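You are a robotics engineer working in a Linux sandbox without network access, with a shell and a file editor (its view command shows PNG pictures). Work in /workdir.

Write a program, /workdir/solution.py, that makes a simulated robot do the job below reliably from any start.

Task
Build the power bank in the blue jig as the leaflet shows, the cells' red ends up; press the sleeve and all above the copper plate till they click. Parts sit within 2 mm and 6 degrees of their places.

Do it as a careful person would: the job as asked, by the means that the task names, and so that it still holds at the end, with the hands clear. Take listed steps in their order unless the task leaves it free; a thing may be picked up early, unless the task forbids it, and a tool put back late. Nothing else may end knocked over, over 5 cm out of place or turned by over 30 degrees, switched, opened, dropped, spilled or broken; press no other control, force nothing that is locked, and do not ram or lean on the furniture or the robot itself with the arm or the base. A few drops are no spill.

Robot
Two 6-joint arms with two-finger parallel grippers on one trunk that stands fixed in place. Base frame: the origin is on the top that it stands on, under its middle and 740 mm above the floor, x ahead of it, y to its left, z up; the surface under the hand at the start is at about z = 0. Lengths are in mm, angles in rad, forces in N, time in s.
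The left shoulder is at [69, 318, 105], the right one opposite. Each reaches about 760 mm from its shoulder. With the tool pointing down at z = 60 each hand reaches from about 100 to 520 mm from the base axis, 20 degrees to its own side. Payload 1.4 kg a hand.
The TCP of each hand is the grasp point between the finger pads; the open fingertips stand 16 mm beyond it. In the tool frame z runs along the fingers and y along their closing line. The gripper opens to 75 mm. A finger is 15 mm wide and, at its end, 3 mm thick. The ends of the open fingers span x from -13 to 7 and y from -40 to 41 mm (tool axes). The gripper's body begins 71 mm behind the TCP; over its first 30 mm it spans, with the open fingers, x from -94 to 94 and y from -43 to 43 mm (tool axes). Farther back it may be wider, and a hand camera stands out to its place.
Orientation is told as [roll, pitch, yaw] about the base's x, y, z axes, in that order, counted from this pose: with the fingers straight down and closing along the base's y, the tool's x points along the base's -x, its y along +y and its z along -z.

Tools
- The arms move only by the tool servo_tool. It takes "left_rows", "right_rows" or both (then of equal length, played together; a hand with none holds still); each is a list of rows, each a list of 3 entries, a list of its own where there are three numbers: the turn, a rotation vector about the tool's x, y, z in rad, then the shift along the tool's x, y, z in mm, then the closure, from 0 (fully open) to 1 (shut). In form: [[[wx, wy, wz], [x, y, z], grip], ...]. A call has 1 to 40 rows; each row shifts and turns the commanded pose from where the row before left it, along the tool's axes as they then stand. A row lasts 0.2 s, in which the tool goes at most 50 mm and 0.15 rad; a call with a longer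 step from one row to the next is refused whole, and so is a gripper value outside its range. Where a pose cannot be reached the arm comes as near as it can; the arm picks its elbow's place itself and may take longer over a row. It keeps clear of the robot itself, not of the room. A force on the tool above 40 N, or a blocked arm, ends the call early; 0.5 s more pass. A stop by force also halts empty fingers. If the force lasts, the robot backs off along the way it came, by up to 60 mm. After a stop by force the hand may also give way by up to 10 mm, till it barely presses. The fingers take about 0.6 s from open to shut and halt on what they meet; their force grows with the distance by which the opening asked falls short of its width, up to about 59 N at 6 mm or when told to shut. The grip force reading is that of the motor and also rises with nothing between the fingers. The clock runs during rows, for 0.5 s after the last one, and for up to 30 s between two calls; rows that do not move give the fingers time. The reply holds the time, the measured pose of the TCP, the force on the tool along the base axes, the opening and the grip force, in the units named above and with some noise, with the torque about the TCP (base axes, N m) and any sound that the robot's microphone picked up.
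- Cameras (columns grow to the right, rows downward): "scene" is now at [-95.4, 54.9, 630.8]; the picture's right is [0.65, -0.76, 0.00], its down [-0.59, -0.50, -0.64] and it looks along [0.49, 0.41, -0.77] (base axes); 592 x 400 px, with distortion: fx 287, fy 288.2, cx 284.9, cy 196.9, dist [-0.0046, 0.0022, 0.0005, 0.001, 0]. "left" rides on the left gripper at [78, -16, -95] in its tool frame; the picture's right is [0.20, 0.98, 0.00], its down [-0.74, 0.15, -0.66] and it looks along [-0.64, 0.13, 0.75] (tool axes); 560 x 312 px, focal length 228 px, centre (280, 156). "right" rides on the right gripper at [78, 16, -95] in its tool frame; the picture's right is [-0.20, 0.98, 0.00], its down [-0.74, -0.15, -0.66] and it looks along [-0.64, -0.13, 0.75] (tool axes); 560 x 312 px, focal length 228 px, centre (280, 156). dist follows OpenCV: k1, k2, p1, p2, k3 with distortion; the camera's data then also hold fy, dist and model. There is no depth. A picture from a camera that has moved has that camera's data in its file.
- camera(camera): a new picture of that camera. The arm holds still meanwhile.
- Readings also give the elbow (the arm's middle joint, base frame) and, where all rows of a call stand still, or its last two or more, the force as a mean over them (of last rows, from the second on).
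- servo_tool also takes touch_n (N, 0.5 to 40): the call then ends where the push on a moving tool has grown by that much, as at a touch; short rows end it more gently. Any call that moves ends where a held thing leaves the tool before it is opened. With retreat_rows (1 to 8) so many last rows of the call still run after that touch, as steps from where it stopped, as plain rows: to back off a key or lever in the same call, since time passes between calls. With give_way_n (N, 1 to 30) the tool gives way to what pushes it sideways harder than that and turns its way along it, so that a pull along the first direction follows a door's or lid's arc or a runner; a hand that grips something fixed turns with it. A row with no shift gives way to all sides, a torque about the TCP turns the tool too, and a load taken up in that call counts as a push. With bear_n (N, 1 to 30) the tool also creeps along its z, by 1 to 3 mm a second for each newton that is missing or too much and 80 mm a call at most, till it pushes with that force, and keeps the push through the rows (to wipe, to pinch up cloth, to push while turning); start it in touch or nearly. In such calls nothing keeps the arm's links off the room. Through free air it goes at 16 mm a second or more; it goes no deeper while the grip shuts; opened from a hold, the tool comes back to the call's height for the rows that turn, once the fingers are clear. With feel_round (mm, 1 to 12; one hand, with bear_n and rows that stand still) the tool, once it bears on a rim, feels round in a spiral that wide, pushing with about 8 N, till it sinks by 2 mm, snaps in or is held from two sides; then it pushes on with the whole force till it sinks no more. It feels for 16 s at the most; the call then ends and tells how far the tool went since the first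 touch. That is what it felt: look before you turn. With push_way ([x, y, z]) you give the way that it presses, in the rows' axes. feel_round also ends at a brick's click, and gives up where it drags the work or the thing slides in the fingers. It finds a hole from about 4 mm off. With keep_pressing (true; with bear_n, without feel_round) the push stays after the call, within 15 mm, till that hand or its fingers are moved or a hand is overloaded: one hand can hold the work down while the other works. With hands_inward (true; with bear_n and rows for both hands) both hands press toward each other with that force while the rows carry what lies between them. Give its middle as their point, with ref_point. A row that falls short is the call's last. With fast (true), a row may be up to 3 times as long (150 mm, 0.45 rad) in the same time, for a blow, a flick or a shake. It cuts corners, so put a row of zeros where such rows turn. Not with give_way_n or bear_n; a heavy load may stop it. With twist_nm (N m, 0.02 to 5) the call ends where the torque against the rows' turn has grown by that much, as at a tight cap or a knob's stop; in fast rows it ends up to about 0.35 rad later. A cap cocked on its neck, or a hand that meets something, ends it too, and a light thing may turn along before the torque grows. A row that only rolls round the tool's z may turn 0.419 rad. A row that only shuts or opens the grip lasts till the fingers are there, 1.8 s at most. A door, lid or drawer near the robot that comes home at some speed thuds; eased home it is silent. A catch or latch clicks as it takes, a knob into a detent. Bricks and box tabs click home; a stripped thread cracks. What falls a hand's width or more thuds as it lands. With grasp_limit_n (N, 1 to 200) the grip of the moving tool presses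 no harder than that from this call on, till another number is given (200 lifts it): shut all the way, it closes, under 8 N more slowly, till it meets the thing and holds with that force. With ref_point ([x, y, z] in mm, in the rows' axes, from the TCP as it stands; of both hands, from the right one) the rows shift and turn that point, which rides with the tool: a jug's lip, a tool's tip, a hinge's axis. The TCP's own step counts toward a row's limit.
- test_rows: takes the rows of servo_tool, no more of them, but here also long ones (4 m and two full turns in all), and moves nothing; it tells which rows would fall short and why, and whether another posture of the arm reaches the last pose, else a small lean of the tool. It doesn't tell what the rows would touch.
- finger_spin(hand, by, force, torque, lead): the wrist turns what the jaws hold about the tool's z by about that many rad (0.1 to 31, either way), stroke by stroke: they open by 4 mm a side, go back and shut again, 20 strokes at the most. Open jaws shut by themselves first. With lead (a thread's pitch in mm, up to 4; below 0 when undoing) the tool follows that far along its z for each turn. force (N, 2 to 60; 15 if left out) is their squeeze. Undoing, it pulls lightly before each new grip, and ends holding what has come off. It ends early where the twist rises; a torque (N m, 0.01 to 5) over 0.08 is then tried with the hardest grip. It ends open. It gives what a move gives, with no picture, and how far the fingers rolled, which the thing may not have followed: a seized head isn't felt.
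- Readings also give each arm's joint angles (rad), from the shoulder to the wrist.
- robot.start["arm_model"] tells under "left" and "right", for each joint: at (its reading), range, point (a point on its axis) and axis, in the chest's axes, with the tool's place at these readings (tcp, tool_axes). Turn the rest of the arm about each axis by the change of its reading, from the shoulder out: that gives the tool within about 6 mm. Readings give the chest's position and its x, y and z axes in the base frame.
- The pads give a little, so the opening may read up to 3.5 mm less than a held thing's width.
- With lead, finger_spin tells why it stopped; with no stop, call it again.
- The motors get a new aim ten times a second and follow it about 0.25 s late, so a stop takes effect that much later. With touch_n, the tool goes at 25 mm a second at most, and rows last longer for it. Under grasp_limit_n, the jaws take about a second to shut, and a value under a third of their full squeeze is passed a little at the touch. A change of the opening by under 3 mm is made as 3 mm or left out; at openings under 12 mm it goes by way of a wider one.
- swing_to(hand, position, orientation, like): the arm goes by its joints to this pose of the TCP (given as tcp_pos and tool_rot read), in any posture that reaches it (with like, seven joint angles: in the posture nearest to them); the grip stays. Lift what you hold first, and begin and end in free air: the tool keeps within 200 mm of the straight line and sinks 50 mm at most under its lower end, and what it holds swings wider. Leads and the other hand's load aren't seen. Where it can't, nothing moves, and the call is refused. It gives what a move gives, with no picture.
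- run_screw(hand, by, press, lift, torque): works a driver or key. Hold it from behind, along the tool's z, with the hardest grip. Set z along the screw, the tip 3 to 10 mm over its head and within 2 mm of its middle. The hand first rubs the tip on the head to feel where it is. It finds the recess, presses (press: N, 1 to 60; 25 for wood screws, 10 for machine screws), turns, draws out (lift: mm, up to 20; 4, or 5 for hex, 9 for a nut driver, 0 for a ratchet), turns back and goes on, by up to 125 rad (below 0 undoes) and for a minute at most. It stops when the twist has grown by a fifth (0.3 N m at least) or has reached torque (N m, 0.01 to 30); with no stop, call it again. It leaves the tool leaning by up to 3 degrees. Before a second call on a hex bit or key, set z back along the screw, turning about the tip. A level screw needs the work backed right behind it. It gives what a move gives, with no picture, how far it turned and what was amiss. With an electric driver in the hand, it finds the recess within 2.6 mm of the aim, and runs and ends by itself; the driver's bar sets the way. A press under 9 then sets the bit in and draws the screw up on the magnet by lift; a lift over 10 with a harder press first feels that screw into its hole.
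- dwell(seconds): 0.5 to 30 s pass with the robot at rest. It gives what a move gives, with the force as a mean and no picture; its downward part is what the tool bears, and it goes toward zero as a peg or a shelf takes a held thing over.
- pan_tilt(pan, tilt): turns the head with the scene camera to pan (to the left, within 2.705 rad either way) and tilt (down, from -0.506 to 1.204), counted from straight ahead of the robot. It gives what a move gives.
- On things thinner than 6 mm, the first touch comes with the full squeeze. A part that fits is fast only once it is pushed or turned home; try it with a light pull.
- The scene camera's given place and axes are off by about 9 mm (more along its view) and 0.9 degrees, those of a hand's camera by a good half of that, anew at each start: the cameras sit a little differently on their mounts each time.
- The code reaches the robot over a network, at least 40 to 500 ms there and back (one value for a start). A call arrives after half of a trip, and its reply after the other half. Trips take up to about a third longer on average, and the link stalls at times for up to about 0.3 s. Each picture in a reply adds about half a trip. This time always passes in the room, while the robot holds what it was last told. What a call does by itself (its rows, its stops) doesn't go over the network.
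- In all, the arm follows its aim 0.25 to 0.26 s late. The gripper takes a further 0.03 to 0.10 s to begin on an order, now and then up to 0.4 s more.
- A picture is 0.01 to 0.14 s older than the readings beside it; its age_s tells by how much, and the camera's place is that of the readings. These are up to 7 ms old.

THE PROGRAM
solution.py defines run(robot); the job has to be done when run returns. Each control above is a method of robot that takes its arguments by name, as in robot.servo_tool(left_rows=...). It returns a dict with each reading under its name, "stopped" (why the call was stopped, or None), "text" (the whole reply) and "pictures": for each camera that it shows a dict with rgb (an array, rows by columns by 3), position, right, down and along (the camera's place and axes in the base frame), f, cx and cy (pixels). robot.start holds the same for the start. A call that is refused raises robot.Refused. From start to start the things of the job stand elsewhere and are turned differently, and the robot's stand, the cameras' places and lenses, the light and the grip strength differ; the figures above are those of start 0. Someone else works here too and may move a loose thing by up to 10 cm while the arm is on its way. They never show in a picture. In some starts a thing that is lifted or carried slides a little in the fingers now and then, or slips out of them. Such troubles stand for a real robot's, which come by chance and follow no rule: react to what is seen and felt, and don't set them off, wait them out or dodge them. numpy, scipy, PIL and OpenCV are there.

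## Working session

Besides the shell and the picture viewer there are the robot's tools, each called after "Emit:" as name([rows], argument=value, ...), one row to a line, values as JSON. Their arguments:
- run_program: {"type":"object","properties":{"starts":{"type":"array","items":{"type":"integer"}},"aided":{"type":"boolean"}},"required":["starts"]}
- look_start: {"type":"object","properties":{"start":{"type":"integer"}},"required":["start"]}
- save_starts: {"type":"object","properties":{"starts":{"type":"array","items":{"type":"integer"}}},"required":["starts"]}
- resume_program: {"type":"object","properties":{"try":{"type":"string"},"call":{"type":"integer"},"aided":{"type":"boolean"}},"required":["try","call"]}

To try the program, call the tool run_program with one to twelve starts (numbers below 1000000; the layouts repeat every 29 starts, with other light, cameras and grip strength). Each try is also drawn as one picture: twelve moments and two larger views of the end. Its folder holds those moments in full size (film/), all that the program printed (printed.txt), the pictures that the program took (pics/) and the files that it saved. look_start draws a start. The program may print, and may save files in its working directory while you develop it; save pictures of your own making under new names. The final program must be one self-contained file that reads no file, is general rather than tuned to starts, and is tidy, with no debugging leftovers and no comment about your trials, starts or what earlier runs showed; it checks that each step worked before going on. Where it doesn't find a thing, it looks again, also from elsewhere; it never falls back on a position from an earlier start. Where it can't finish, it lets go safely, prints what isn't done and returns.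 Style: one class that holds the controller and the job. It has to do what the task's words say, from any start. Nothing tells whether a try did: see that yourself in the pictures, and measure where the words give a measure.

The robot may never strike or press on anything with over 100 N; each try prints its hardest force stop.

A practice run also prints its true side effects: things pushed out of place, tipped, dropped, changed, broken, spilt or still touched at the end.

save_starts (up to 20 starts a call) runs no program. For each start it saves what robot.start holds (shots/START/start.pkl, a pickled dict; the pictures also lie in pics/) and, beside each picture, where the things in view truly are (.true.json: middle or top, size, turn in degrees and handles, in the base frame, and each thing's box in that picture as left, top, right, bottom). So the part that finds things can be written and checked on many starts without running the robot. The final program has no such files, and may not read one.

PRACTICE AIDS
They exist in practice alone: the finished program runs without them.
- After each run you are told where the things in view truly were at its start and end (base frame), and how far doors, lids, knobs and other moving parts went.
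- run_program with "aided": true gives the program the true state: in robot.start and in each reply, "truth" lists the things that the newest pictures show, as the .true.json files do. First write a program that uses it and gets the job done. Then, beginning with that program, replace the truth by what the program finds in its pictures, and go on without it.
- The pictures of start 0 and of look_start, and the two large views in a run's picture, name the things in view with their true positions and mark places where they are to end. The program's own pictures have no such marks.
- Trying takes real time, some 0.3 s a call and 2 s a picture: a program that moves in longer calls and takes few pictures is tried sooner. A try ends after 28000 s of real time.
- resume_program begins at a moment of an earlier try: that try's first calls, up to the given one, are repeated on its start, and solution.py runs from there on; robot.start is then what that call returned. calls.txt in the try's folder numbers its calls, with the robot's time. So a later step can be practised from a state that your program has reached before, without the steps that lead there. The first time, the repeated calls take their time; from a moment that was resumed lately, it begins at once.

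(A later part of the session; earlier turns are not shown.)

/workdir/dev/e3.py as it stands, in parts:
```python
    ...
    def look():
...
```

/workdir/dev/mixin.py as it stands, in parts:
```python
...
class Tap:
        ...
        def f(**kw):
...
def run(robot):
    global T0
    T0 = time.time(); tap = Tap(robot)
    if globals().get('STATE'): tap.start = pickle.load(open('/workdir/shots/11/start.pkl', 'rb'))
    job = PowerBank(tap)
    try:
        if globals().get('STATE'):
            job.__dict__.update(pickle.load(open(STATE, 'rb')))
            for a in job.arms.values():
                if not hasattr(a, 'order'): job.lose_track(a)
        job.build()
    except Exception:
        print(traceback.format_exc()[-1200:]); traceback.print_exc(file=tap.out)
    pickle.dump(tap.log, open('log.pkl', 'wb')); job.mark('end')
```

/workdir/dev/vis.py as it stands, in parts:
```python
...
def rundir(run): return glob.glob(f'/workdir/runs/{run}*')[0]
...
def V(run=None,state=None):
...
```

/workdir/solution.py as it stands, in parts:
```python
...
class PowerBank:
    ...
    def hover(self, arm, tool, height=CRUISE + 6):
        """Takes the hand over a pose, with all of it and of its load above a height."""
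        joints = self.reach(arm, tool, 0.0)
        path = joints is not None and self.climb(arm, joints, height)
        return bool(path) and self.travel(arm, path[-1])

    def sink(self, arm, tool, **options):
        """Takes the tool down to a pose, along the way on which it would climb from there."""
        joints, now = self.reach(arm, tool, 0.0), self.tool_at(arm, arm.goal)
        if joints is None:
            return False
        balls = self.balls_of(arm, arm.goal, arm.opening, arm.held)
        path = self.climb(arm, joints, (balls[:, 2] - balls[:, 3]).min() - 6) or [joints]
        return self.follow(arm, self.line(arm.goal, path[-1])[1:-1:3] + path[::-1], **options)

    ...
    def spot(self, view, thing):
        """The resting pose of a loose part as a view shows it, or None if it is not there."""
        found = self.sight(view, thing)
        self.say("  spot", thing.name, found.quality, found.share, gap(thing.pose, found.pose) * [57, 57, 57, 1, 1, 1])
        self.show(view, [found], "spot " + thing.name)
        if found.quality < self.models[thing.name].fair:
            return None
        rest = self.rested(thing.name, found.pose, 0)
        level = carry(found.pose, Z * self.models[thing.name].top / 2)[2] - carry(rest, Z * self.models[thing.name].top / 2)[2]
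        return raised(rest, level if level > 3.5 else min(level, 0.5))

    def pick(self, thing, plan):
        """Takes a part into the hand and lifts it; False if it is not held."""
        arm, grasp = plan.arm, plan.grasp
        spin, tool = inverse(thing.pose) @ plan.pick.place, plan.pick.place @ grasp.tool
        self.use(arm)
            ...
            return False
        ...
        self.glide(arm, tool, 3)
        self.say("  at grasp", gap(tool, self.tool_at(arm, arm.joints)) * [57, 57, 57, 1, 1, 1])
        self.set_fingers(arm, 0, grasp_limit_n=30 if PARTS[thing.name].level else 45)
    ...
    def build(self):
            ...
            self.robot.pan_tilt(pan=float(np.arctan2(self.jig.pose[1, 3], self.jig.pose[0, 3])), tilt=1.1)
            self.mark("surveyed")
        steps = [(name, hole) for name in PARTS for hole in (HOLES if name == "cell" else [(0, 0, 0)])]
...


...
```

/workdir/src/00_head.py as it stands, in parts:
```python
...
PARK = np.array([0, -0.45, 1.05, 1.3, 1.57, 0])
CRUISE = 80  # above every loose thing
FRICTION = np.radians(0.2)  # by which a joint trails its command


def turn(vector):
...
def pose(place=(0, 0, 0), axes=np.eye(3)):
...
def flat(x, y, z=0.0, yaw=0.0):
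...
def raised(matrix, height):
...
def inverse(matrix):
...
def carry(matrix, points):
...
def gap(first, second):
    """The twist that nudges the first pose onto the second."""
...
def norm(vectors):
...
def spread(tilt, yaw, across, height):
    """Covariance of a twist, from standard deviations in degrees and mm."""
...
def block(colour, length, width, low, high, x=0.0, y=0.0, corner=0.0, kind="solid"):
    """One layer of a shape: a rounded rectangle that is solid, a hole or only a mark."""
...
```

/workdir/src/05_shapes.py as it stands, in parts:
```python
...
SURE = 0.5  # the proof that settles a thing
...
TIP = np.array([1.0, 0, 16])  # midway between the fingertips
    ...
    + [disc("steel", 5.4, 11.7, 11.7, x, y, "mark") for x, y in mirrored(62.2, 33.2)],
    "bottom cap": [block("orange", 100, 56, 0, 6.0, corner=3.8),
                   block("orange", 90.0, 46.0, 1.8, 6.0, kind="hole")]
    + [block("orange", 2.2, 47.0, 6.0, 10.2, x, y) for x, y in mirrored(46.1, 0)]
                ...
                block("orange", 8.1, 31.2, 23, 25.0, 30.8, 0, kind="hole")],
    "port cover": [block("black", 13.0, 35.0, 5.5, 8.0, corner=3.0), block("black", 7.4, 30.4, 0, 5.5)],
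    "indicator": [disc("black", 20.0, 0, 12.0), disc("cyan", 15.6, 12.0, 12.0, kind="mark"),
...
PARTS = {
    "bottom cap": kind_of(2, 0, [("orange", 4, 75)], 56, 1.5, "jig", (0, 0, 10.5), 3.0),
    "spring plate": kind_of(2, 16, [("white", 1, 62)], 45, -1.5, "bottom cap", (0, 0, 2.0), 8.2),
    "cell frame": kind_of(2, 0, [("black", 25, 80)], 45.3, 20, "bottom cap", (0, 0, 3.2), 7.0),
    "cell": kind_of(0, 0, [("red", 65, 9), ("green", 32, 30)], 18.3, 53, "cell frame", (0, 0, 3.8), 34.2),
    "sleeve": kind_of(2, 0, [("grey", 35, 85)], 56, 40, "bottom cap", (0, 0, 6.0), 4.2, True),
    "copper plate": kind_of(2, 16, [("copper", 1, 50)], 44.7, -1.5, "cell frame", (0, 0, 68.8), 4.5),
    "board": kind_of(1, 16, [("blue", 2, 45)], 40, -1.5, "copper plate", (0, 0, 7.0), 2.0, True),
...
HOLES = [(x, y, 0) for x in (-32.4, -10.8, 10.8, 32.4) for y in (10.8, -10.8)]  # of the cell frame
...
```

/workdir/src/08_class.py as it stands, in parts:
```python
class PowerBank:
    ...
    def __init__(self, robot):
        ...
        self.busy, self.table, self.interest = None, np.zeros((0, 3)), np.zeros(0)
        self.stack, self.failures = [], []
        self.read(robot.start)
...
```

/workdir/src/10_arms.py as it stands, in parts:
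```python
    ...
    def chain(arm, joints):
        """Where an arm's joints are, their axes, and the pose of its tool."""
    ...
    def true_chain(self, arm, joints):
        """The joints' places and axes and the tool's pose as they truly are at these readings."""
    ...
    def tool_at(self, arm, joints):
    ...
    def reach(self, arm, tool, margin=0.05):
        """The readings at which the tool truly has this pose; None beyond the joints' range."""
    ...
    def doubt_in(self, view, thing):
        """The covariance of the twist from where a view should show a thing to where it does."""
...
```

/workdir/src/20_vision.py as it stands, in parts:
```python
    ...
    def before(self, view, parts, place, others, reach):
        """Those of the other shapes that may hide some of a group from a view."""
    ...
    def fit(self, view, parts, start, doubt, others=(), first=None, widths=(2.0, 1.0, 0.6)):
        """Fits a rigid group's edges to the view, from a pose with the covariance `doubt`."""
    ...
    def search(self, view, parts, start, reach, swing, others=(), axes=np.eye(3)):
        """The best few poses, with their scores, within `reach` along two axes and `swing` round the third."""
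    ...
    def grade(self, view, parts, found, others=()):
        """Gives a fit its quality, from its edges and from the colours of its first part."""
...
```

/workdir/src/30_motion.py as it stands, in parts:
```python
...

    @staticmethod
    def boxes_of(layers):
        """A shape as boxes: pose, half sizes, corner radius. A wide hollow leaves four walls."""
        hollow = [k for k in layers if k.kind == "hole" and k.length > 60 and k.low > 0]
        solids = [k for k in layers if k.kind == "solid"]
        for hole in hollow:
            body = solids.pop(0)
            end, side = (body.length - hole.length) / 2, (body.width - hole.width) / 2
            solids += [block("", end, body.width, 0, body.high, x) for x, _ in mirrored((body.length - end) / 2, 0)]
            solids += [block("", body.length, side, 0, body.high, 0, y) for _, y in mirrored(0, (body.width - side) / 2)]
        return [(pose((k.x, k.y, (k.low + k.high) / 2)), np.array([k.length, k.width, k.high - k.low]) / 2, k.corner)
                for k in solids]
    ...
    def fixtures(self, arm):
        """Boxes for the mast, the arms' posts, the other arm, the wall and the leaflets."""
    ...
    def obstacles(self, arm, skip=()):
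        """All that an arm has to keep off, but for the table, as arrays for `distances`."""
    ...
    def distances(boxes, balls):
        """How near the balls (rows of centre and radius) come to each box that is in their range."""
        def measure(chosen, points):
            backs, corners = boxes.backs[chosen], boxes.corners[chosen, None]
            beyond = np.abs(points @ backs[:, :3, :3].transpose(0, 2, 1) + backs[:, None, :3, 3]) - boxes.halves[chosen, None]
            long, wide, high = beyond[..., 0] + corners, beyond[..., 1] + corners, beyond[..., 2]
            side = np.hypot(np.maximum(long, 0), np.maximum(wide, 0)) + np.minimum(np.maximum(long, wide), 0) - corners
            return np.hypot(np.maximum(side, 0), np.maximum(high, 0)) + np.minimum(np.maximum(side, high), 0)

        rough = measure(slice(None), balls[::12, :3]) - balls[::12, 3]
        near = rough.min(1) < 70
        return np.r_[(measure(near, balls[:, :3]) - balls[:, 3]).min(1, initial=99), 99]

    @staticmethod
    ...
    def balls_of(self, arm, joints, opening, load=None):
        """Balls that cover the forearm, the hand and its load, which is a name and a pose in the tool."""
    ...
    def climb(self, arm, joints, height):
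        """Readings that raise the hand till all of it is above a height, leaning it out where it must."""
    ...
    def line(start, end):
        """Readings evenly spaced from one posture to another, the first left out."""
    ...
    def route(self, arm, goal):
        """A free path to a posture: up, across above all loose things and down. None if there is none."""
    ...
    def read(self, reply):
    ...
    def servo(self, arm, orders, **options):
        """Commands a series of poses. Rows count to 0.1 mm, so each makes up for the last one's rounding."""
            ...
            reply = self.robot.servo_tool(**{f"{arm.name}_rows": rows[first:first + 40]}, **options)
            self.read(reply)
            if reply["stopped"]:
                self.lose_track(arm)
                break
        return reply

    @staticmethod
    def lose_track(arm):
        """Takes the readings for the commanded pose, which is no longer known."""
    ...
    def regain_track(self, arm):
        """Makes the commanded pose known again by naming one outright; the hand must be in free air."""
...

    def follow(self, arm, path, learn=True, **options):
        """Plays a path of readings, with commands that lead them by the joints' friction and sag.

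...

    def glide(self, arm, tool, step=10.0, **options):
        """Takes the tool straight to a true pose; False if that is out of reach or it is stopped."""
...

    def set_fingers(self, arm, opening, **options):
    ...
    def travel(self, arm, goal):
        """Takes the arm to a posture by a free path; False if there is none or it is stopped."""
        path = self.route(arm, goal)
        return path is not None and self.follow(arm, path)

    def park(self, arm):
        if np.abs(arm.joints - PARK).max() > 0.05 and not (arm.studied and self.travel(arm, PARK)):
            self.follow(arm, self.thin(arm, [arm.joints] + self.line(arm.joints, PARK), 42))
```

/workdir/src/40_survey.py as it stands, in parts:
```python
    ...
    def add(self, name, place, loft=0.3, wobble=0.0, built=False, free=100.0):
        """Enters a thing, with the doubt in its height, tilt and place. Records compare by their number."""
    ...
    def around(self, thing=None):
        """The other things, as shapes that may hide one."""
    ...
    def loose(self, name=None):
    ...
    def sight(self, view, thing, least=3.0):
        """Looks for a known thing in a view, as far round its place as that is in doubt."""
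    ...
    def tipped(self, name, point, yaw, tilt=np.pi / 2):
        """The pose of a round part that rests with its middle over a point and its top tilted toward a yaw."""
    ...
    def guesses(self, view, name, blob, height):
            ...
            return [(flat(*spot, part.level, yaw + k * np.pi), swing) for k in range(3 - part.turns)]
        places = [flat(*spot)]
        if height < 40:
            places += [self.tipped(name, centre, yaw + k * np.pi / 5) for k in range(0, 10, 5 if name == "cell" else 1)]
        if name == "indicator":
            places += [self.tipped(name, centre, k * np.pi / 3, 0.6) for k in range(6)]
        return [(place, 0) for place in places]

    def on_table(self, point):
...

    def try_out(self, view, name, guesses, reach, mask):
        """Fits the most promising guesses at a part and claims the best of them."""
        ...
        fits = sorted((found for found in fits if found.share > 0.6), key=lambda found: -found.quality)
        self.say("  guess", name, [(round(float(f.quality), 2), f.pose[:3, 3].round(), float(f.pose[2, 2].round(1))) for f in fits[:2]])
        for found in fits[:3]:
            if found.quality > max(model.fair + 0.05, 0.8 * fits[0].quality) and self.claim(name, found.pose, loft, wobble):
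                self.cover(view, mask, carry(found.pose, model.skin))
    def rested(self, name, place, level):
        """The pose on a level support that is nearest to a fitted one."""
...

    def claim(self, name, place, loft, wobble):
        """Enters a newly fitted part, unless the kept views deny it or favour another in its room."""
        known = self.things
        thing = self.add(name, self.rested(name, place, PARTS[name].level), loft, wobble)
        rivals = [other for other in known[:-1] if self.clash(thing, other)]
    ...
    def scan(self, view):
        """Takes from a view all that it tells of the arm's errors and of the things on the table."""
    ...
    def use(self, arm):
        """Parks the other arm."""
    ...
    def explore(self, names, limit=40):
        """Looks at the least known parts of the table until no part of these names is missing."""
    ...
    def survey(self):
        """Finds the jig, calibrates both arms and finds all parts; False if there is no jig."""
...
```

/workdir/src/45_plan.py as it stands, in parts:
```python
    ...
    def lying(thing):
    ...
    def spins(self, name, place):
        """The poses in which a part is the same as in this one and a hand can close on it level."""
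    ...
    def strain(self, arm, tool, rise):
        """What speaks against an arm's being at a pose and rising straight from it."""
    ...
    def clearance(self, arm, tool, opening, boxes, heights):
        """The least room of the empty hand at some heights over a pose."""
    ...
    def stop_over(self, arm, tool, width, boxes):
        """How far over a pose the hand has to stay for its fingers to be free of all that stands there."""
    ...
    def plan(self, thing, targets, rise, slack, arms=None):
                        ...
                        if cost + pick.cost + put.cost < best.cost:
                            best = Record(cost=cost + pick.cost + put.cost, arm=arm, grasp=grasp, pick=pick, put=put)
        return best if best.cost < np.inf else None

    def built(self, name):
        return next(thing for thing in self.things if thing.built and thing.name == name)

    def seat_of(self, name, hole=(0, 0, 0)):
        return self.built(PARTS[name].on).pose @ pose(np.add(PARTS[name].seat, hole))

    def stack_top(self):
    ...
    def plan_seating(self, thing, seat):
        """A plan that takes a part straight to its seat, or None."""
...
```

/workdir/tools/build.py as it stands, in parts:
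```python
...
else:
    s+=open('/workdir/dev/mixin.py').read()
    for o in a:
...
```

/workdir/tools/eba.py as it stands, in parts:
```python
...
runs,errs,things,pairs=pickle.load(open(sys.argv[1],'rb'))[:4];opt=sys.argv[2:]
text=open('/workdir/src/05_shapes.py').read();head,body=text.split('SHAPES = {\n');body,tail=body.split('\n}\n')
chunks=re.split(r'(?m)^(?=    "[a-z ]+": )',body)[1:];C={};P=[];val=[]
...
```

```bash
cd /workdir
python - <<'E'
p='/workdir/src/30_motion.py';s=open(p).read()
a=s.index('    def follow(self');b=s.index('    def glide(self')
s=s[:a]+'''    def follow(self, arm, path, free=True, **options):
        """Plays a path of readings, with commands that lead them by the joints' friction and sag.

        The sag is learnt from paths that end in free air. Returns whether it ran to its end."""
        arm.trust = 0.5 if np.abs(path[-1] - arm.goal).max() > 0.2 else max(0.2, arm.trust / (1 + arm.trust))
        orders = []
        for joints in path:
            arm.slack = np.clip(arm.slack + 2 * (joints - arm.goal), -FRICTION, FRICTION)
            arm.goal = joints
            orders.append(self.chain(arm, joints + arm.slack + arm.sag)[2])
        if self.servo(arm, orders, **options)["stopped"]:
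            return False
        arm.sag = arm.sag + free * arm.trust * np.clip(arm.goal - arm.joints, -0.02, 0.02)
        return True

'''+s[b:]
s=s.replace('''        path = self.route(arm, goal)
        return path is not None and self.follow(arm, path)
''','''        path = self.route(arm, goal)
        if path is None or not self.follow(arm, path):
            return False
        if not arm.tracked:
            self.regain_track(arm)
        return True
''')
s=s.replace('''self.line(arm.joints, PARK), 42))
''','''self.line(arm.joints, PARK), 42))
            self.regain_track(arm)
''')
s=s.replace('''        def measure(chosen, points):
            backs, corners = boxes.backs[chosen], boxes.corners[chosen, None]
            beyond = np.abs(points @ backs[:, :3, :3].transpose(0, 2, 1) + backs[:, None, :3, 3]) - boxes.halves[chosen, None]
            long, wide, high = beyond[..., 0] + corners, beyond[..., 1] + corners, beyond[..., 2]
            side = np.hypot(np.maximum(long, 0), np.maximum(wide, 0)) + np.minimum(np.maximum(long, wide), 0) - corners
            return np.hypot(np.maximum(side, 0), np.maximum(high, 0)) + np.minimum(np.maximum(side, high), 0)

        rough = measure(slice(None), balls[::12, :3]) - balls[::12, 3]
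        near = rough.min(1) < 70
        return np.r_[(measure(near, balls[:, :3]) - balls[:, 3]).min(1, initial=99), 99]
''','''        near = (self.measure(boxes, balls[::12, :3]) - balls[::12, 3]).min(1) < 70
        return np.r_[(self.measure(boxes, balls[:, :3], near) - balls[:, 3]).min(1, initial=99), 99]
''')
s=s.replace('''    @staticmethod
    def distances(boxes, balls):
''','''    @staticmethod
    def measure(boxes, points, chosen=slice(None)):
        """The signed distance of each point (columns) from each box (rows)."""
        backs, corners = boxes.backs[chosen], boxes.corners[chosen, None]
        beyond = np.abs(points @ backs[:, :3, :3].transpose(0, 2, 1) + backs[:, None, :3, 3]) - boxes.halves[chosen, None]
        long, wide, high = beyond[..., 0] + corners, beyond[..., 1] + corners, beyond[..., 2]
        side = np.hypot(np.maximum(long, 0), np.maximum(wide, 0)) + np.minimum(np.maximum(long, wide), 0) - corners
        return np.hypot(np.maximum(side, 0), np.maximum(high, 0)) + np.minimum(np.maximum(side, high), 0)

    def distances(self, boxes, balls):
''')
s=s.replace('''            self.read(reply)
            if reply["stopped"]:
                self.lose_track(arm)
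                break
''','''            self.read(reply)
            self.clicks += "click" in reply["text"].lower()
            if reply["stopped"]:
                self.lose_track(arm)
                break
''')
open(p,'w').write(s)
p='/workdir/src/08_class.py';s=open(p).read()
s=s.replace("self.stack, self.failures = [], []","self.stack, self.failures, self.clicks = [], [], 0")
open(p,'w').write(s)
p='/workdir/src/00_head.py';s=open(p).read()
s=s.replace("FRICTION = np.radians(0.2)  # by which a joint trails its command\n","FRICTION = np.radians(0.2)  # by which a joint trails its command\nSTIFFNESS = np.array([80, 80, 80, 10, 10, 10]) * 1000  # N mm to the rad\n")
open(p,'w').write(s)
p='/workdir/src/05_shapes.py';s=open(p).read()
s=s.replace('"jig", (0, 0, 10.5), 3.0)','"jig", (0, 0, 12.0), 3.5)').replace('(0, 0, 2.0), 8.2)','(0, 0, 2.5), 7.7)').replace('(0, 0, 3.2), 7.0)','(0, 0, 3.7), 6.5)').replace('(0, 0, 3.8), 34.2)','(0, 0, 3.4), 34.6)').replace('(0, 0, 68.8), 4.5)','(0, 0, 68.4), 5.5)').replace('block("orange", 90.0, 46.0, 1.8, 6.0, kind="hole")','block("orange", 90.0, 46.0, 2.3, 6.0, kind="hole")')
open(p,'w').write(s)
E
cat > src/50_hands.py <<'E'

    # ------------------------------------------------------------------ picking

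    def lowest(self, arm, joints):
        balls = self.balls_of(arm, joints, arm.opening, arm.held)
        return (balls[:, 2] - balls[:, 3]).min()

    def hover(self, arm, tool, height=CRUISE + 6):
        """Takes the hand over a pose, with all of it and of its load above a height."""
        joints = self.reach(arm, tool, 0.0)
        path = joints is not None and self.climb(arm, joints, height)
        return bool(path) and self.travel(arm, path[-1])

    def sink(self, arm, tool, **options):
        """Takes the tool down to a pose, along the way on which it would climb from there."""
        joints = self.reach(arm, tool, 0.0)
        if joints is None:
            return False
        path = self.climb(arm, joints, self.lowest(arm, arm.goal) - 6) or [joints]
        return self.follow(arm, self.line(arm.goal, path[-1])[1:-1:3] + path[::-1], **options)

    def rise(self, arm, height=CRUISE + 6):
        """Lifts the hand straight up, gently at first, till it is above a height."""
        path = self.climb(arm, arm.joints, height)
        if path and len(path) > 1:
            return self.follow(arm, [path[0] * (1 - k) + path[1] * k for k in (0.2, 0.5)] + path[1:])
        return bool(path)

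    def land(self, arm, tool, tolerance):
        """Brings the tool down on a pose, again if it comes to rest too far off. Returns by how much it misses."""
        for _ in range(4):
            self.glide(arm, tool, 4)
            miss = gap(tool, self.tool_at(arm, arm.joints))[3:]
            if (np.abs(miss @ tool[:3, :3]) < tolerance).all() or miss[2] > 5:
                break
        return miss

    def spot(self, view, thing):
        """The resting pose of a loose part as a view shows it, or None if it is not there."""
        found = self.sight(view, thing)
        self.say("  spot", thing.name, found.quality, found.share, gap(thing.pose, found.pose) * [57, 57, 57, 1, 1, 1])
        self.show(view, [found], "spot " + thing.name)
        if found.quality < self.models[thing.name].fair:
            return None
        rest, middle = self.rested(thing.name, found.pose, 0), Z * self.models[thing.name].top / 2
        level = carry(found.pose, middle)[2] - carry(rest, middle)[2]
        return raised(rest, level if level > 3.5 else min(level, 0.5))

    def forget(self, thing):
        """Drops a part that is not where it was, and makes the table round that place worth a look."""
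        if thing in self.things:
            self.things.remove(thing)
        thing.proof, self.views = -1, []
        self.interest += np.exp(-(norm(self.table[:, :2] - thing.pose[:2, 3]) / 110) ** 2)

    def pick(self, plan):
        """Takes a part into the hand and lifts it; False if it is not held."""
        arm, grasp, thing = plan.arm, plan.grasp, plan.thing
        spin, tool = inverse(thing.pose) @ plan.pick.place, plan.pick.place @ grasp.tool
        self.failures.append((arm.name, plan.pick.place))
        self.use(arm)
        self.set_fingers(arm, plan.pick.opening)
        if not self.hover(arm, tool):
            return False
        view = self.look(arm)
        self.scan(view)
        for height in (22, 0):
            place = self.spot(view, thing) if thing in self.things else None
            if place is None:
                self.forget(thing)
                return False
            tool = place @ spin @ grasp.tool
            if self.clearance(arm, tool, plan.pick.opening, self.obstacles(arm, [thing]), (3, 10, 25, 55)) < -1:
                self.say("  blocked")
                return False
            if height and self.tool_at(arm, arm.joints)[2, 3] - tool[2, 3] > 45:
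                self.sink(arm, raised(tool, height))
                view = self.look(arm)
        self.glide(arm, raised(tool, 9), 7)
        miss = self.land(arm, tool, (1.5, 1.5, 0.7 if PARTS[thing.name].level else 1.2))
        self.say("  at grasp", miss, np.degrees(arm.sag))
        if miss[2] < 3:
            self.set_fingers(arm, 0, grasp_limit_n=GRIP)
        if not -4.5 < arm.opening - grasp.width < 2:
            self.set_fingers(arm, plan.pick.opening)
            self.rise(arm)
            return False
        held, planned = inverse(self.tool_at(arm, arm.joints)) @ place @ spin, inverse(grasp.tool)
        arm.held = thing.name, pose(np.where(Y, planned[:3, 3], held[:3, 3]), planned[:3, :3])
        arm.taken, arm.width, plan.origin = arm.held[1], arm.opening, place @ spin
        self.things.remove(thing)
        self.failures.pop()
        self.views = []
        self.rise(arm)
        return self.holds(arm)

    def holds(self, arm):
        """Whether the hand still has its part; if not, the table under it is to be searched."""
        if arm.held and arm.opening < arm.width - 3:
            self.say("  LOST", arm.held[0])
            self.forget(Record(pose=self.tool_at(arm, arm.joints)))
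            arm.held = None
        return arm.held is not None

    def sight_load(self, view, arm):
        """Measures how the held part sits in the hand; far from how it was taken only on clear evidence."""
        name, start = arm.held[0], view.tool @ pose(TIP)
        parts, axes = [(name, pose(-TIP) @ arm.taken)], np.kron(np.eye(2), view.tool[:3, :3])
        narrow, wide = (axes @ np.diag(np.r_[np.radians([0.6, tilt, 0.6]), shift, 0.6, depth] ** 2) @ axes.T
                        for tilt, shift, depth in ((1.5, 1.2, 0.8), (8, 6, 6)))
        found = self.grade(view, parts, self.fit(view, parts, start, narrow, widths=(3, 2, 1, 0.6)))
        offers = self.search(view, parts, start, 12, 0.15, axes=view.tool[:3, [2, 0, 1]])
        slid = max((self.grade(view, parts, self.fit(view, parts, start, wide, first=first)) for _, first in offers),
                   key=lambda fit: fit.quality, default=found)
        self.say("  load", name, found.score, found.quality, found.count, gap(pose(TIP), inverse(view.tool) @ found.pose) * [57, 57, 57, 1, 1, 1], "wide", slid.quality, gap(pose(TIP), inverse(view.tool) @ slid.pose) * [57, 57, 57, 1, 1, 1])
        if slid.quality > found.quality + 0.12:
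            self.say("  SLID")
            found, arm.taken = slid, inverse(view.tool) @ slid.pose @ parts[0][1]
        arm.held = name, inverse(view.tool) @ found.pose @ parts[0][1]
        return found

    def let_go(self, arm, opening):
        self.set_fingers(arm, opening)
        name, held = arm.held
        arm.held = None
        return name, self.tool_at(arm, arm.joints) @ held

    def put_down(self, arm, place, opening):
        """Sets the held part down at a pose and enters it there; False if it could not be done."""
        if not self.hover(arm, place @ inverse(arm.held[1])) or not self.holds(arm):
            return False
        view = self.look(arm)
        self.show(view, [self.sight_load(view, arm)], "put")
        self.sight_load(view, arm)
        tool = place @ inverse(arm.held[1])
        self.sink(arm, raised(tool, 7))
        self.glide(arm, raised(tool, -2.5), 2.5, free=False)
        self.say("  put", gap(tool, self.tool_at(arm, arm.joints)) * [57, 57, 57, 1, 1, 1])
        name, actual = self.let_go(arm, opening)
        small, level = self.models[name].radius < 15, place[2, 3] if place[2, 3] > 12 and place[2, 2] > 0.99 else 0
        self.add(name, self.rested(name, actual, level), 1.0, 2.0 * small)
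        self.views = []
        return self.rise(arm)

    # ------------------------------------------------------------------ seating

    def sight_stack(self, view, others):
        """The jig's pose as a view shows it, and that pose as the parts on it, which have some play, show it."""
        back = inverse(self.jig.pose)
        parts = [(part.name, back @ part.pose) for part in self.stack]
        others = others + self.before(view, parts, self.jig.pose, [(other.name, other.pose) for other in self.loose()], 5)
        whole = self.fit(view, parts, self.jig.pose, self.doubt_in(view, self.jig) + spread(0.1, 0.3, 0.7, 0.3), others, widths=(3, 2, 1, 0.6))
        own = self.fit(view, parts[1:] or parts, whole.pose, spread(0.1, 0.6, 0.8, 0.3), others)
        self.say("  stack", whole.score, whole.count, gap(self.jig.pose, whole.pose) * [57, 57, 57, 1, 1, 1], own.score, own.count, gap(whole.pose, own.pose) * [57, 57, 57, 1, 1, 1])
        return own

    def aim(self, arm, offset):
        """The tool's pose that puts the held part at an offset from the jig, by a new picture."""
        view = self.look(arm)
        load = self.sight_load(view, arm)
        stack = self.sight_stack(view, [(arm.held[0], view.tool @ arm.held[1])])
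        self.show(view, [load, stack], "aim " + arm.held[0])
        return stack.pose @ offset @ inverse(arm.held[1])

    def height_over(self, arm, tool):
        return self.tool_at(arm, arm.joints)[2, 3] - tool[2, 3]

    def feel(self, arm, tool, shifts):
        """Commands the tool to some shifts from a pose; where it meets something, the soft arm presses lightly."""
        path = [self.reach(arm, pose(shift) @ tool, 0.0) for shift in shifts]
        path = [joints for joints in path if joints is not None]
        return bool(path) and self.follow(arm, path, free=False)

    @staticmethod
    def circle(first, last, height):
        """One turn of a spiral from one radius to another."""
        angles = np.arange(1, 9) * np.pi / 4
        return np.c_[np.c_[np.cos(angles), np.sin(angles)] * np.linspace(first, last, 9)[1:, None], np.full(8, height)]

    def enter(self, arm, tool, rim):
        """Rubs the held part round on the rim of its seat till it sinks in; whether it surely has."""
        self.feel(arm, tool, np.outer(rim + np.array([2, 0, -2.5, -5]), Z))
        for first, last in itertools.pairwise((1, 3.5, 5.5, 7, 8, 6, 4, 2, 0, 0)):
            self.say("    rub", first, gap(tool, self.tool_at(arm, arm.joints))[2:] * [57, 1, 1, 1] - [0, 0, 0, rim])
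            if self.height_over(arm, tool) < rim - 2.2:
                return True
            if not (last + first and self.holds(arm) and self.feel(arm, tool, self.circle(first, last, rim - 5.5))):
                break
        return False

    def press(self, arm, forces, point):
        """Pushes straight down at a point of the tool, harder and harder till something clicks; whether it did."""
        heard, rest = self.clicks, arm.joints
        points, ways, tool = self.true_chain(arm, rest)
        give = np.cross(ways, carry(tool, point) - points) @ -Z / STIFFNESS
        for force in forces:
            goal = rest + give * force
            done = not self.follow(arm, [(arm.goal + goal) / 2, goal, goal], free=False)
            self.say("    press", force, gap(tool, self.tool_at(arm, arm.joints)) * [57, 57, 57, 1, 1, 1], self.robot.log[-1][2][arm.name + "_force"], self.clicks)
            if done or self.clicks > heard:
                break
        self.follow(arm, list(np.linspace(arm.goal, arm.joints, 4)[1:]), free=False)
        return self.clicks > heard

    def seat(self, plan, seat):
        """Brings the held part to its seat, presses it if it is to click, and lets go; False if it still holds it."""
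        arm, name = plan.arm, plan.arm.held[0]
        part, offset = PARTS[name], inverse(self.jig.pose) @ seat
        above = max(self.stack_top() + 8 - seat[2, 3], part.entry + 15)
        if not self.hover(arm, raised(seat @ inverse(arm.held[1]), above)) or not self.holds(arm):
            return False
        tool = self.aim(arm, offset)
        self.sink(arm, raised(tool, part.entry + 5))
        for attempt in range(3):
            tool = self.aim(arm, offset)
            self.mark("aimed " + name)
            stop = min(self.stop_over(arm, tool, plan.grasp.width, self.obstacles(arm)), part.entry - 1.5)
            heard = self.clicks
            if self.enter(arm, tool, part.entry) or part.entry - stop < 4.5:
                here = self.tool_at(arm, arm.joints)
                tool = pose(np.r_[(here[:2, 3] - tool[:2, 3]) / 2, 0]) @ tool
                depths = np.linspace(self.height_over(arm, tool) - 3, stop - (2 if stop < 8 else -1), int(part.entry / 6) + 2)
                self.feel(arm, tool, np.vstack([np.outer(depths, Z), self.circle(3, 0, depths[-1])]))
                self.say("  down", stop, gap(tool, self.tool_at(arm, arm.joints)) * [57, 57, 57, 1, 1, 1])
                if not part.click or stop > 1.5 or self.clicks > heard or self.press(arm, PUSHES, arm.held[1][:3, 3]):
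                    break
            self.show(self.look(arm), [], "stuck " + name)
            if not self.holds(arm):
                return False
            if attempt < 2:
                self.glide(arm, raised(tool, part.entry + 7), 4)
        self.show(self.look(arm), [], "in " + name)
        self.let_go(arm, plan.put.opening)
        self.stack.append(self.add(name, self.jig.pose @ offset, built=True))
        self.rise(arm, self.stack_top() + 12)
        self.check(arm)
        if name == "port cover":
            self.set_fingers(arm, 0)
            top = tool @ inverse(arm.taken) @ arm.taken
            top = raised(tool, self.models[name].top - part.tip)
            self.sink(arm, raised(top, 8))
            self.glide(arm, raised(top, -1), 3, free=False)
            self.press(arm, PUSHES, TIP)
            self.rise(arm, self.stack_top() + 12)
            self.check(arm)
        return True

    def check(self, arm):
        """How far the newest part of the stack is from its seat, as a twist, and how well it is seen."""
        view, thing = self.look(arm), self.stack.pop()
        parts = [(thing.name, np.eye(4))]
        moved = self.sight_stack(view, [(thing.name, thing.pose)]).pose @ inverse(self.jig.pose)
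        others = [(part.name, moved @ part.pose) for part in self.stack]
        self.stack.append(thing)
        fits = [self.grade(view, parts, self.fit(view, parts, raised(moved @ thing.pose, lift), spread(2, 2, 1, 3), others, widths=(3, 2, 1, 0.6)), others)
                for lift in (0, PARTS[thing.name].entry)]
        for found in fits:
            self.say("  check", found.score, found.quality, found.count, gap(moved @ thing.pose, found.pose) * [57, 57, 57, 1, 1, 1])
        self.show(view, fits[:1], "check " + thing.name)
E
cat > src/60_job.py <<'E'

    # ------------------------------------------------------------------ the job

    def at_hand(self, name):
        """The loose parts of a kind, the nearest to the jig first; they are searched for if none is known."""
        if not any(thing.proof >= SURE for thing in self.loose(name)):
            self.explore([name])
        things = [thing for thing in self.loose(name) if thing.proof >= SURE] or self.loose(name)
        return sorted(things, key=lambda thing: norm(self.middle(thing) - self.jig.pose[:3, 3]))

    def shift(self, thing):
        """Stands a part on a free spot from which it can be seated; False if there is no way to."""
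        plan = self.plan_shifting(thing)
        self.say("SHIFT", thing.name, thing.pose[:3, 3], plan and (plan.arm.name, plan.cost, plan.put.place[:3, 3], plan.put.place[2, 2], plan.grasp.tool[:3, 2]))
        if plan and self.pick(plan) and not self.put_down(plan.arm, plan.put.place, plan.put.opening) and self.holds(plan.arm):
            self.put_down(plan.arm, plan.origin, plan.pick.opening)
        return plan is not None

    def riders(self, bearer):
        """The small parts that lie on or in a thing."""
        model = self.models[bearer.name]
        return [thing for thing in self.loose() if self.models[thing.name].radius < 15 and thing is not bearer
                and (np.abs(carry(inverse(bearer.pose), self.middle(thing))[:2]) < model.half + 2).all()]

    def mount(self, name, hole):
        """Fetches one part and seats it, first moving what is in the way; whether it is done."""
        for _ in range(10):
            things = self.at_hand(name)
            if not things:
                return False
            riders = self.riders(things[0]) + self.riders(self.jig) if name == "bottom cap" else []
            if riders and self.shift(riders[0]):
                continue
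            plan = next(filter(None, (self.plan_seating(thing, self.seat_of(name, hole)) for thing in things)), None)
            if plan:
                self.say("PLAN", name, plan.arm.name, plan.cost, plan.thing.pose[:3, 3], plan.grasp.tool[:3, 2], plan.pick.opening)
                offset = inverse(self.jig.pose) @ plan.put.place
                if self.pick(plan) and self.seat(plan, self.jig.pose @ offset):
                    return True
                if self.holds(plan.arm):
                    self.put_down(plan.arm, plan.origin, plan.pick.opening)
            else:
                near = sorted(self.loose(), key=lambda thing: norm(self.middle(thing) - self.middle(things[0])))
                if not any(self.shift(thing) for thing in things + near[1:4]):
                    return False
        return False

    def build(self):
        if not self.jig:
            self.survey()
            self.stack = [self.jig]
            self.say([(t.name, self.middle(t).round().tolist(), round(float(t.proof), 2)) for t in self.things])
            self.robot.pan_tilt(pan=float(np.arctan2(self.jig.pose[1, 3], self.jig.pose[0, 3])), tilt=1.1)
            self.mark("surveyed")
        steps = [(name, hole) for name in PARTS for hole in (HOLES if name == "cell" else [(0, 0, 0)])]
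        for name, hole in steps[len(self.stack) - 1:globals().get("UPTO", 99)]:
            if not self.mount(name, hole):
                print("Not done:", name)
                break
            self.mark("built " + name)
        self.park(self.busy)
E
python - <<'E'
p='/workdir/src/45_plan.py';s=open(p).read()
s=s.replace("best = Record(cost=cost + pick.cost + put.cost, arm=arm,","best = Record(cost=cost + pick.cost + put.cost, thing=thing, arm=arm,")
s=s.replace('''        return self.built(PARTS[name].on).pose @ pose(np.add(PARTS[name].seat, hole))
''','''        """Where a part belongs, whether or not the parts under it are there yet."""
        base = self.jig.pose if PARTS[name].on == "jig" else self.seat_of(PARTS[name].on)
        return base @ pose(np.add(PARTS[name].seat, hole))
''')
s=s.replace('''    def built(self, name):
        return next(thing for thing in self.things if thing.built and thing.name == name)

''','')
s+='''

    def free_spots(self, thing):
        """Some spots of bare table near the jig, well apart, each with what speaks against it."""
        boxes = self.boxes([(other.pose @ place, half, corner) for other in self.things if other is not thing
                            for place, half, corner in self.models[other.name].boxes] + self.fixtures(self.busy))
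        room = self.measure(boxes, self.table * (1, 1, 0.3)).min(0) - self.models[thing.name].radius
        away = self.table[:, :2] - self.jig.pose[:2, 3]
        costs = 0.15 * np.maximum(55 - room, 0) + norm(away) / 150 + 10 * self.interest
        spots = []
        for index in np.argsort(costs):
            point = self.table[index, :2]
            fair = room[index] > 14 and -250 < away[index, 1] < 400 and 110 < point[0] < self.jig.pose[0, 3] + 170
            if fair and len(spots) < 14 and all(norm(point - other) > 44 for _, other in spots):
                spots.append((costs[index], point))
        return spots

    def plan_shifting(self, thing):
        """A plan that stands a part on a free spot from which one of the arms can seat it, or None."""
        name, part = thing.name, PARTS[thing.name]
        if part.level and name != "port cover":
            return None
        upright = Record(name=name, pose=np.eye(4))
        grasps = [grasp for grasp in self.grasps(upright) if grasp.cost < 5]
        onward = [(arm, grasp.tool, grasp.cost + min(self.strain(arm, seat @ grasp.tool, part.entry + 10) for seat in self.spins(name, self.seat_of(name))))
                  for arm in self.arms.values() for grasp in grasps]
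        onward = sorted((way for way in onward if way[2] < np.inf), key=lambda way: way[2])[:6]
        leans = {0: 0} if not self.lying(thing) or name == "cell" else {0: 0, 10: 2, 20: 5}
        targets = []
        for cost, point in self.free_spots(thing):
            yaws = np.arange(12) * np.pi / 6
            ways = [min((more + self.strain(arm, flat(*point, 0, yaw) @ tool, 15) for arm, tool, more in onward), default=np.inf) for yaw in yaws]
            for index, yaw in enumerate(yaws):
                way = min(ways[index::12] if part.turns == 1 else ways[index % 6::6] if part.turns else ways)
                for lean, more in leans.items() if way < np.inf else ():
                    places = [self.tipped(name, (*point, 0), yaw, angle) for angle in np.radians([lean])]
                    targets += [(cost + way + more, place @ flat(0, 0, 0, spin)) for place in places for spin in ((0, np.pi) if lean else (0,))]
        return self.plan(thing, targets, 15, 1.5)
'''
open(p,'w').write(s)
p='/workdir/src/05_shapes.py';s=open(p).read()
s+='GRIP = 55\nPUSHES = (8, 14, 20, 25, 30)\n'
open(p,'w').write(s)
p='/workdir/dev/mixin.py';s=open(p).read()
s=s.replace("if not hasattr(a, 'order'): job.lose_track(a)","if not hasattr(a, 'order'): job.lose_track(a)")
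open(p,'w').write(s)
E
sed -i '/top = tool @ inverse(arm.taken) @ arm.taken/d' src/50_hands.py
cat > /tmp/p.py <<'E'
import sys;A=sys.argv[1:];sys.argv=['x']
exec(open('/workdir/dev/vis.py').read())
for run in ('013_start29','013_start31'):
    st=min(int(f.split('_')[-1][:-4]) for f in glob.glob(rundir(run)+'/state_*.pkl'))
    v=V(run,st);print(run,st,{h:np.degrees(a.sag) for h,a in v.arms.items()})
    for n in ('button','top cap','cell'):
        t=v.loose(n)[0];t0=time.time();p=v.plan_shifting(t)
        print(n,t.pose[:3,3],p and (p.arm.name,p.cost,p.put.place[:3,3],p.put.place[2,2],(p.pick.place@p.grasp.tool)[:3,2],(p.put.place@p.grasp.tool)[:3,2],p.pick.opening),round(time.time()-t0,1))
E
python /tmp/p.py
```

```text
013_start29 52 {'left': array([-0.36,  0.32, -0.67,  0.11, -0.07, -0.29]), 'right': array([-0.35,  0.57, -1.24,  0.3 , -0.  , -0.33])}
button [114.91 163.02  -1.94] ('left', np.float64(6.507195004097955), array([165.  , 322.65,   0.  ]), np.float64(1.0), array([-0.04,  0.13, -0.99]), array([-0.07,  0.12, -0.99]), 27) 1.4
top cap [456.55 402.65  -0.62] ('left', np.float64(19.812795096291843), array([135.  , 652.65,   0.  ]), np.float64(1.0), array([ 0.,  0., -1.]), array([ 0.,  0., -1.]), 73) 0.3
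cell [152.45 399.02   0.06] ('left', np.float64(7.0982417404567135), array([165.  , 247.65,   0.  ]), np.float64(1.0), array([-0.11, -0.08, -0.99]), array([-0.07,  0.12, -0.99]), 35.3) 0.9
013_start31 69 {'left': array([-0.04,  0.17, -0.38,  0.12,  0.34,  0.17]), 'right': array([ 0.32, -0.33,  1.17, -0.83, -0.12,  0.11])}
button [ 461.71 -146.13    4.21] ('left', np.float64(15.251840793084511), array([150.  , 183.08,   0.87]), np.float64(0.984807753012208), array([ 0.45, -0.45, -0.77]), array([ 0.  ,  0.64, -0.77]), 27) 7.3
top cap [444.42 -18.26  -0.49] ('right', np.float64(19.10009628262243), array([135. ,  49.3,   0. ]), np.float64(1.0), array([ 0.04,  0.27, -0.96]), array([ 0.  ,  0.28, -0.96]), 73) 0.2
cell [191.87 -37.87  -0.06] ('right', np.float64(11.058164670933763), array([150. ,   4.3,   0. ]), np.float64(1.0), array([ 0.,  0., -1.]), array([ 0.,  0., -1.]), 35.3) 0.9
```

```bash
cd /workdir && python - <<'E'
p='/workdir/src/40_survey.py';s=open(p).read()
s=s.replace('''        places = [flat(*spot)]
        if height < 40:
            places += [self.tipped(name, centre, yaw + k * np.pi / 5) for k in range(0, 10, 5 if name == "cell" else 1)]
        if name == "indicator":
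            places += [self.tipped(name, centre, k * np.pi / 3, 0.6) for k in range(6)]
        return [(place, 0) for place in places]
''','''        return [(place, 0) for place in [flat(*spot)] + (self.fallen(name, centre, yaw) if height < 40 else [])]

    def fallen(self, name, point, yaw):
        """The ways in which a round part may lie or lean over a point."""
        places = [self.tipped(name, point, yaw + k * np.pi / 5) for k in range(0, 10, 5 if name == "cell" else 1)]
        return places + [self.tipped(name, point, k * np.pi / 3, 0.6) for k in range(6 * (name == "indicator"))]
''')
a=s.index('    def try_out(');b=s.index('        self.say("  guess"')
s=s[:a]+'''    def best_fits(self, view, name, guesses, reach):
        """The fits of the most promising guesses at a part, the best first."""
        parts, (loft, wobble) = [(name, np.eye(4))], self.unrest(name)
        others = self.before(view, parts, guesses[0][0], self.around(), 40)
        others = [other for other in others if other[0] != name or norm(gap(other[1], guesses[0][0])[3:]) > 12]
        offers = [offer for place, swing in guesses
                  for offer in self.search(view, parts, place, reach, swing, others)[:3 if swing else 1]]
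        fits = [self.grade(view, parts, self.fit(view, parts, place, spread(wobble + 0.3, 20, 10, loft + 0.7), others), others)
                for score, place in sorted(offers, key=lambda offer: -offer[0])[:4] if score > 0.15]
        return sorted((found for found in fits if found.share > 0.6), key=lambda found: -found.quality)

    def unrest(self, name):
        """By how many mm and degrees a loose part may be off its level and off the plumb."""
        small = self.models[name].radius < 15 and name != "cell"
        return (4.0, 4.0) if small else (1.0 if PARTS[name].level else 0.3, 0.0)

    def try_out(self, view, name, guesses, reach, mask):
        """Fits the most promising guesses at a part and claims the best of them."""
        model, fits = self.models[name], self.best_fits(view, name, guesses, reach)
'''+s[b:]
s=s.replace("self.claim(name, found.pose, loft, wobble)","self.claim(name, found.pose)").replace("def claim(self, name, place, loft, wobble):","def claim(self, name, place):").replace("PARTS[name].level), loft, wobble)","PARTS[name].level), *self.unrest(name))")
open(p,'w').write(s)
p='/workdir/src/50_hands.py';s=open(p).read()
a=s.index('    def spot(');b=s.index('    def forget(')
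s=s[:a]+'''    def settled(self, name, place):
        """The resting pose nearest to a fitted one, on the table unless it is clearly higher."""
        rest, middle = self.rested(name, place, 0), Z * self.models[name].top / 2
        level = carry(place, middle)[2] - carry(rest, middle)[2]
        return raised(rest, level if level > 2.2 else np.clip(level, -0.7, 0.7))

    def spot(self, view, thing):
        """The resting pose of a loose part as a view shows it; None, with the record put right, if it is not so."""
        found, name = self.sight(view, thing), thing.name
        self.say("  spot", name, found.quality, found.share, gap(thing.pose, found.pose) * [57, 57, 57, 1, 1, 1])
        self.show(view, [found], "spot " + name)
        known, self.things = self.things, [other for other in self.things if other is not thing]
        rivals = []
        if not PARTS[name].turns and (name != "cell" or self.lying(thing)):
            point = self.middle(thing) * (1, 1, 0)
            guesses = [flat(*point)] + self.fallen(name, point, np.arctan2(thing.pose[1, 2], thing.pose[0, 2]))
            rivals = self.best_fits(view, name, [(place, 0) for place in guesses], 6)
        self.things = known
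        for rival in rivals[:1]:
            alike = rival.pose[:3, 2] @ found.pose[:3, 2]
            self.say("    rival", rival.quality, alike)
            if (abs(alike) if name == "button" else alike) < 0.9 and rival.quality > max(found.quality + 0.05, self.models[name].fair):
                self.forget(thing, 0)
                self.add(name, self.settled(name, rival.pose), *self.unrest(name))
                return None
        if found.quality < self.models[name].fair:
            self.forget(thing)
            return None
        return self.settled(name, found.pose)

'''+s[b:]
s=s.replace("def forget(self, thing):","def forget(self, thing, worth=1.0):").replace("self.interest += np.exp(","self.interest += worth * np.exp(")
s=s.replace('''            place = self.spot(view, thing) if thing in self.things else None
            if place is None:
                self.forget(thing)
                return False
''','''            place = self.spot(view, thing) if thing in self.things else self.forget(thing)
            if place is None:
                return False
''')
s=s.replace('''        small, level = self.models[name].radius < 15, place[2, 3] if place[2, 3] > 12 and place[2, 2] > 0.99 else 0
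        self.add(name, self.rested(name, actual, level), 1.0, 2.0 * small)
''','''        self.add(name, self.rested(name, actual, place[2, 3] * (place[2, 3] > 12)), 1.0, self.unrest(name)[1])
''').replace('''        self.sight_load(view, arm)
        tool = place @''','''        tool = place @''').replace('''        self.show(view, [self.sight_load(view, arm)], "put")
''','''        load = self.sight_load(view, arm)
        self.show(view, [load], "put")
''')
open(p,'w').write(s)
E
python tools/build.py
```

```text
1973 lines
```

Emit:
run_program(starts=[29,31,32], aided=true)

```text
start 29: the program ran to its end; ended at 972 s after 546 calls; force stops 0; side effects: none; picture: runs/018_start29/film.png
truly, at the start (base frame, mm): bottom cap middle [365.0, 407.0, 5.0], turned -87.0 degrees; spring plate middle [271.0, 270.0, 18.0], turned -92.0 degrees; cell frame middle [366.0, 498.0, 38.0], turned 179.0 degrees; round cell middle [440.0, 686.0, 33.0], turned 8.0 degrees; round cell middle [390.0, 658.0, 33.0], turned -31.0 degrees; round cell middle [96.0, 573.0, 33.0], turned 85.0 degrees; round cell middle [151.0, 509.0, 33.0], turned -12.0 degrees; round cell middle [399.0, 610.0, 33.0], turned -20.0 degrees; round cell middle [347.0, 594.0, 33.0], turned 9.0 degrees; round cell middle [120.0, 746.0, 33.0], turned 31.0 degrees; copper contact plate middle [349.0, 267.0, 21.0], turned -92.0 degrees; outer sleeve middle [462.0, 578.0, 33.0], turned -82.0 degrees; charging board middle [427.0, 265.0, 21.0], turned -92.0 degrees; charge indicator middle [159.0, 454.0, 6.0], turned 107.0 degrees; torch module middle [491.0, 117.0, 6.0], turned -108.0 degrees; button cap middle [115.0, 164.0, 5.0], turned -119.0 degrees
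truly, at the end (base frame, mm): bottom cap middle [260.0, 410.0, 17.0], turned -90.0 degrees; round cell middle [250.0, 378.0, 52.0], turned -11.0 degrees; round cell middle [250.0, 400.0, 52.0], turned -78.0 degrees; round cell middle [250.0, 421.0, 52.0], turned 34.0 degrees; round cell middle [250.0, 443.0, 52.0], turned -95.0 degrees; copper contact plate middle [261.0, 411.0, 90.0], turned 90.0 degrees; outer sleeve middle [261.0, 411.0, 53.0], turned -90.0 degrees; charging board middle [261.0, 411.0, 97.0], turned -90.0 degrees; charge indicator middle [159.0, 454.0, 6.0], turned 107.0 degrees; torch module middle [491.0, 117.0, 6.0], turned -108.0 degrees; button cap middle [155.0, 313.0, 5.0], turned 61.0 degrees; top cap middle [454.0, 402.0, 13.0], turned -85.0 degrees; port cover middle [423.0, 170.0, 20.0], turned -92.0 degrees; circuit parts rest middle [348.0, 232.0, 8.0], turned -92.0 degrees
Not done: button

start 31: the program ran to its end; ended at 484 s after 199 calls; force stops 0; side effects: none; picture: runs/018_start31/film.png
truly, at the start (base frame, mm): bottom cap middle [337.0, 18.0, 5.0], turned -94.0 degrees; spring plate middle [242.0, -183.0, 18.0], turned -84.0 degrees; cell frame middle [357.0, 307.0, 38.0], turned 88.0 degrees; round cell middle [347.0, 193.0, 33.0], turned 12.0 degrees; round cell middle [139.0, -66.0, 33.0], turned -118.0 degrees; round cell middle [98.0, 138.0, 33.0], turned 143.0 degrees; round cell middle [167.0, 326.0, 33.0], turned -171.0 degrees; round cell middle [427.0, 268.0, 33.0], turned -83.0 degrees; round cell middle [390.0, 166.0, 33.0], turned -14.0 degrees; round cell middle [349.0, 147.0, 33.0], turned -80.0 degrees; round cell middle [190.0, -36.0, 33.0], turned 170.0 degrees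; copper contact plate middle [319.0, -175.0, 21.0], turned -84.0 degrees; outer sleeve middle [460.0, 175.0, 33.0], turned -90.0 degrees; charging board middle [397.0, -167.0, 21.0], turned -84.0 degrees; charge indicator middle [171.0, -191.0, 6.0], turned 48.0 degrees; torch module middle [330.0, -83.0, 6.0], turned -32.0 degrees
truly, at the end (base frame, mm): bottom cap middle [260.0, 10.0, 17.0], turned -90.0 degrees; spring plate middle [265.0, 10.0, 21.0], turned -90.0 degrees; cell frame middle [305.0, 308.0, 23.0], turned 98.0 degrees; round cell middle [347.0, 193.0, 33.0], turned 12.0 degrees; round cell middle [139.0, -66.0, 33.0], turned -118.0 degrees; round cell middle [98.0, 138.0, 33.0], turned 143.0 degrees; round cell middle [167.0, 326.0, 33.0], turned -171.0 degrees; round cell middle [427.0, 268.0, 33.0], turned -83.0 degrees; round cell middle [390.0, 166.0, 33.0], turned -14.0 degrees; round cell middle [349.0, 147.0, 33.0], turned -80.0 degrees; round cell middle [190.0, -36.0, 33.0], turned 170.0 degrees; copper contact plate middle [319.0, -175.0, 21.0], turned -84.0 degrees; outer sleeve middle [460.0, 175.0, 33.0], turned -90.0 degrees; charging board middle [397.0, -167.0, 21.0], turned -84.0 degrees; charge indicator middle [171.0, -191.0, 6.0], turned 48.0 degrees; torch module middle [330.0, -83.0, 6.0], turned -32.0 degrees
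Not done: cell frame

start 32: the program ran to its end; ended at 1605 s after 714 calls; force stops 0; side effects: none; picture: runs/018_start32/film.png
truly, at the start (base frame, mm): bottom cap middle [304.0, -60.0, 5.0], turned -90.0 degrees; spring plate middle [191.0, -189.0, 18.0], turned -88.0 degrees; cell frame middle [-9.0, 150.0, 38.0], turned 40.0 degrees; round cell middle [97.0, -4.0, 33.0], turned -177.0 degrees; round cell middle [314.0, 45.0, 33.0], turned -66.0 degrees; round cell middle [106.0, 68.0, 33.0], turned -163.0 degrees; round cell middle [126.0, 154.0, 33.0], turned 96.0 degrees; round cell middle [376.0, 43.0, 33.0], turned -68.0 degrees; round cell middle [144.0, -51.0, 33.0], turned -164.0 degrees; round cell middle [325.0, 253.0, 33.0], turned -21.0 degrees; round cell middle [349.0, 326.0, 33.0], turned 39.0 degrees; copper contact plate middle [269.0, -187.0, 21.0], turned -88.0 degrees; outer sleeve middle [338.0, 142.0, 33.0], turned 134.0 degrees; charging board middle [347.0, -185.0, 21.0], turned -88.0 degrees; charge indicator middle [75.0, -132.0, 6.0], turned -60.0 degrees; torch module middle [298.0, -346.0, 6.0], turned 93.0 degrees
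truly, at the end (base frame, mm): bottom cap middle [210.0, -40.0, 17.0], turned -90.0 degrees; copper contact plate middle [211.0, -40.0, 90.0], turned -90.0 degrees; outer sleeve middle [211.0, -40.0, 53.0], turned 90.0 degrees; charging board middle [211.0, -40.0, 97.0], turned -90.0 degrees; charge indicator middle [75.0, -132.0, 6.0], turned -60.0 degrees; torch module middle [314.0, 16.0, 6.0], turned 172.0 degrees; top cap middle [284.0, 345.0, 13.0], turned 0.0 degrees; port cover middle [329.0, -59.0, 4.0], turned -59.0 degrees; rubber keymat middle [268.0, -418.0, 18.0], turned -90.0 degrees; circuit parts rest middle [270.0, -222.0, 8.0], turned -88.0 degrees
Not done: button
```

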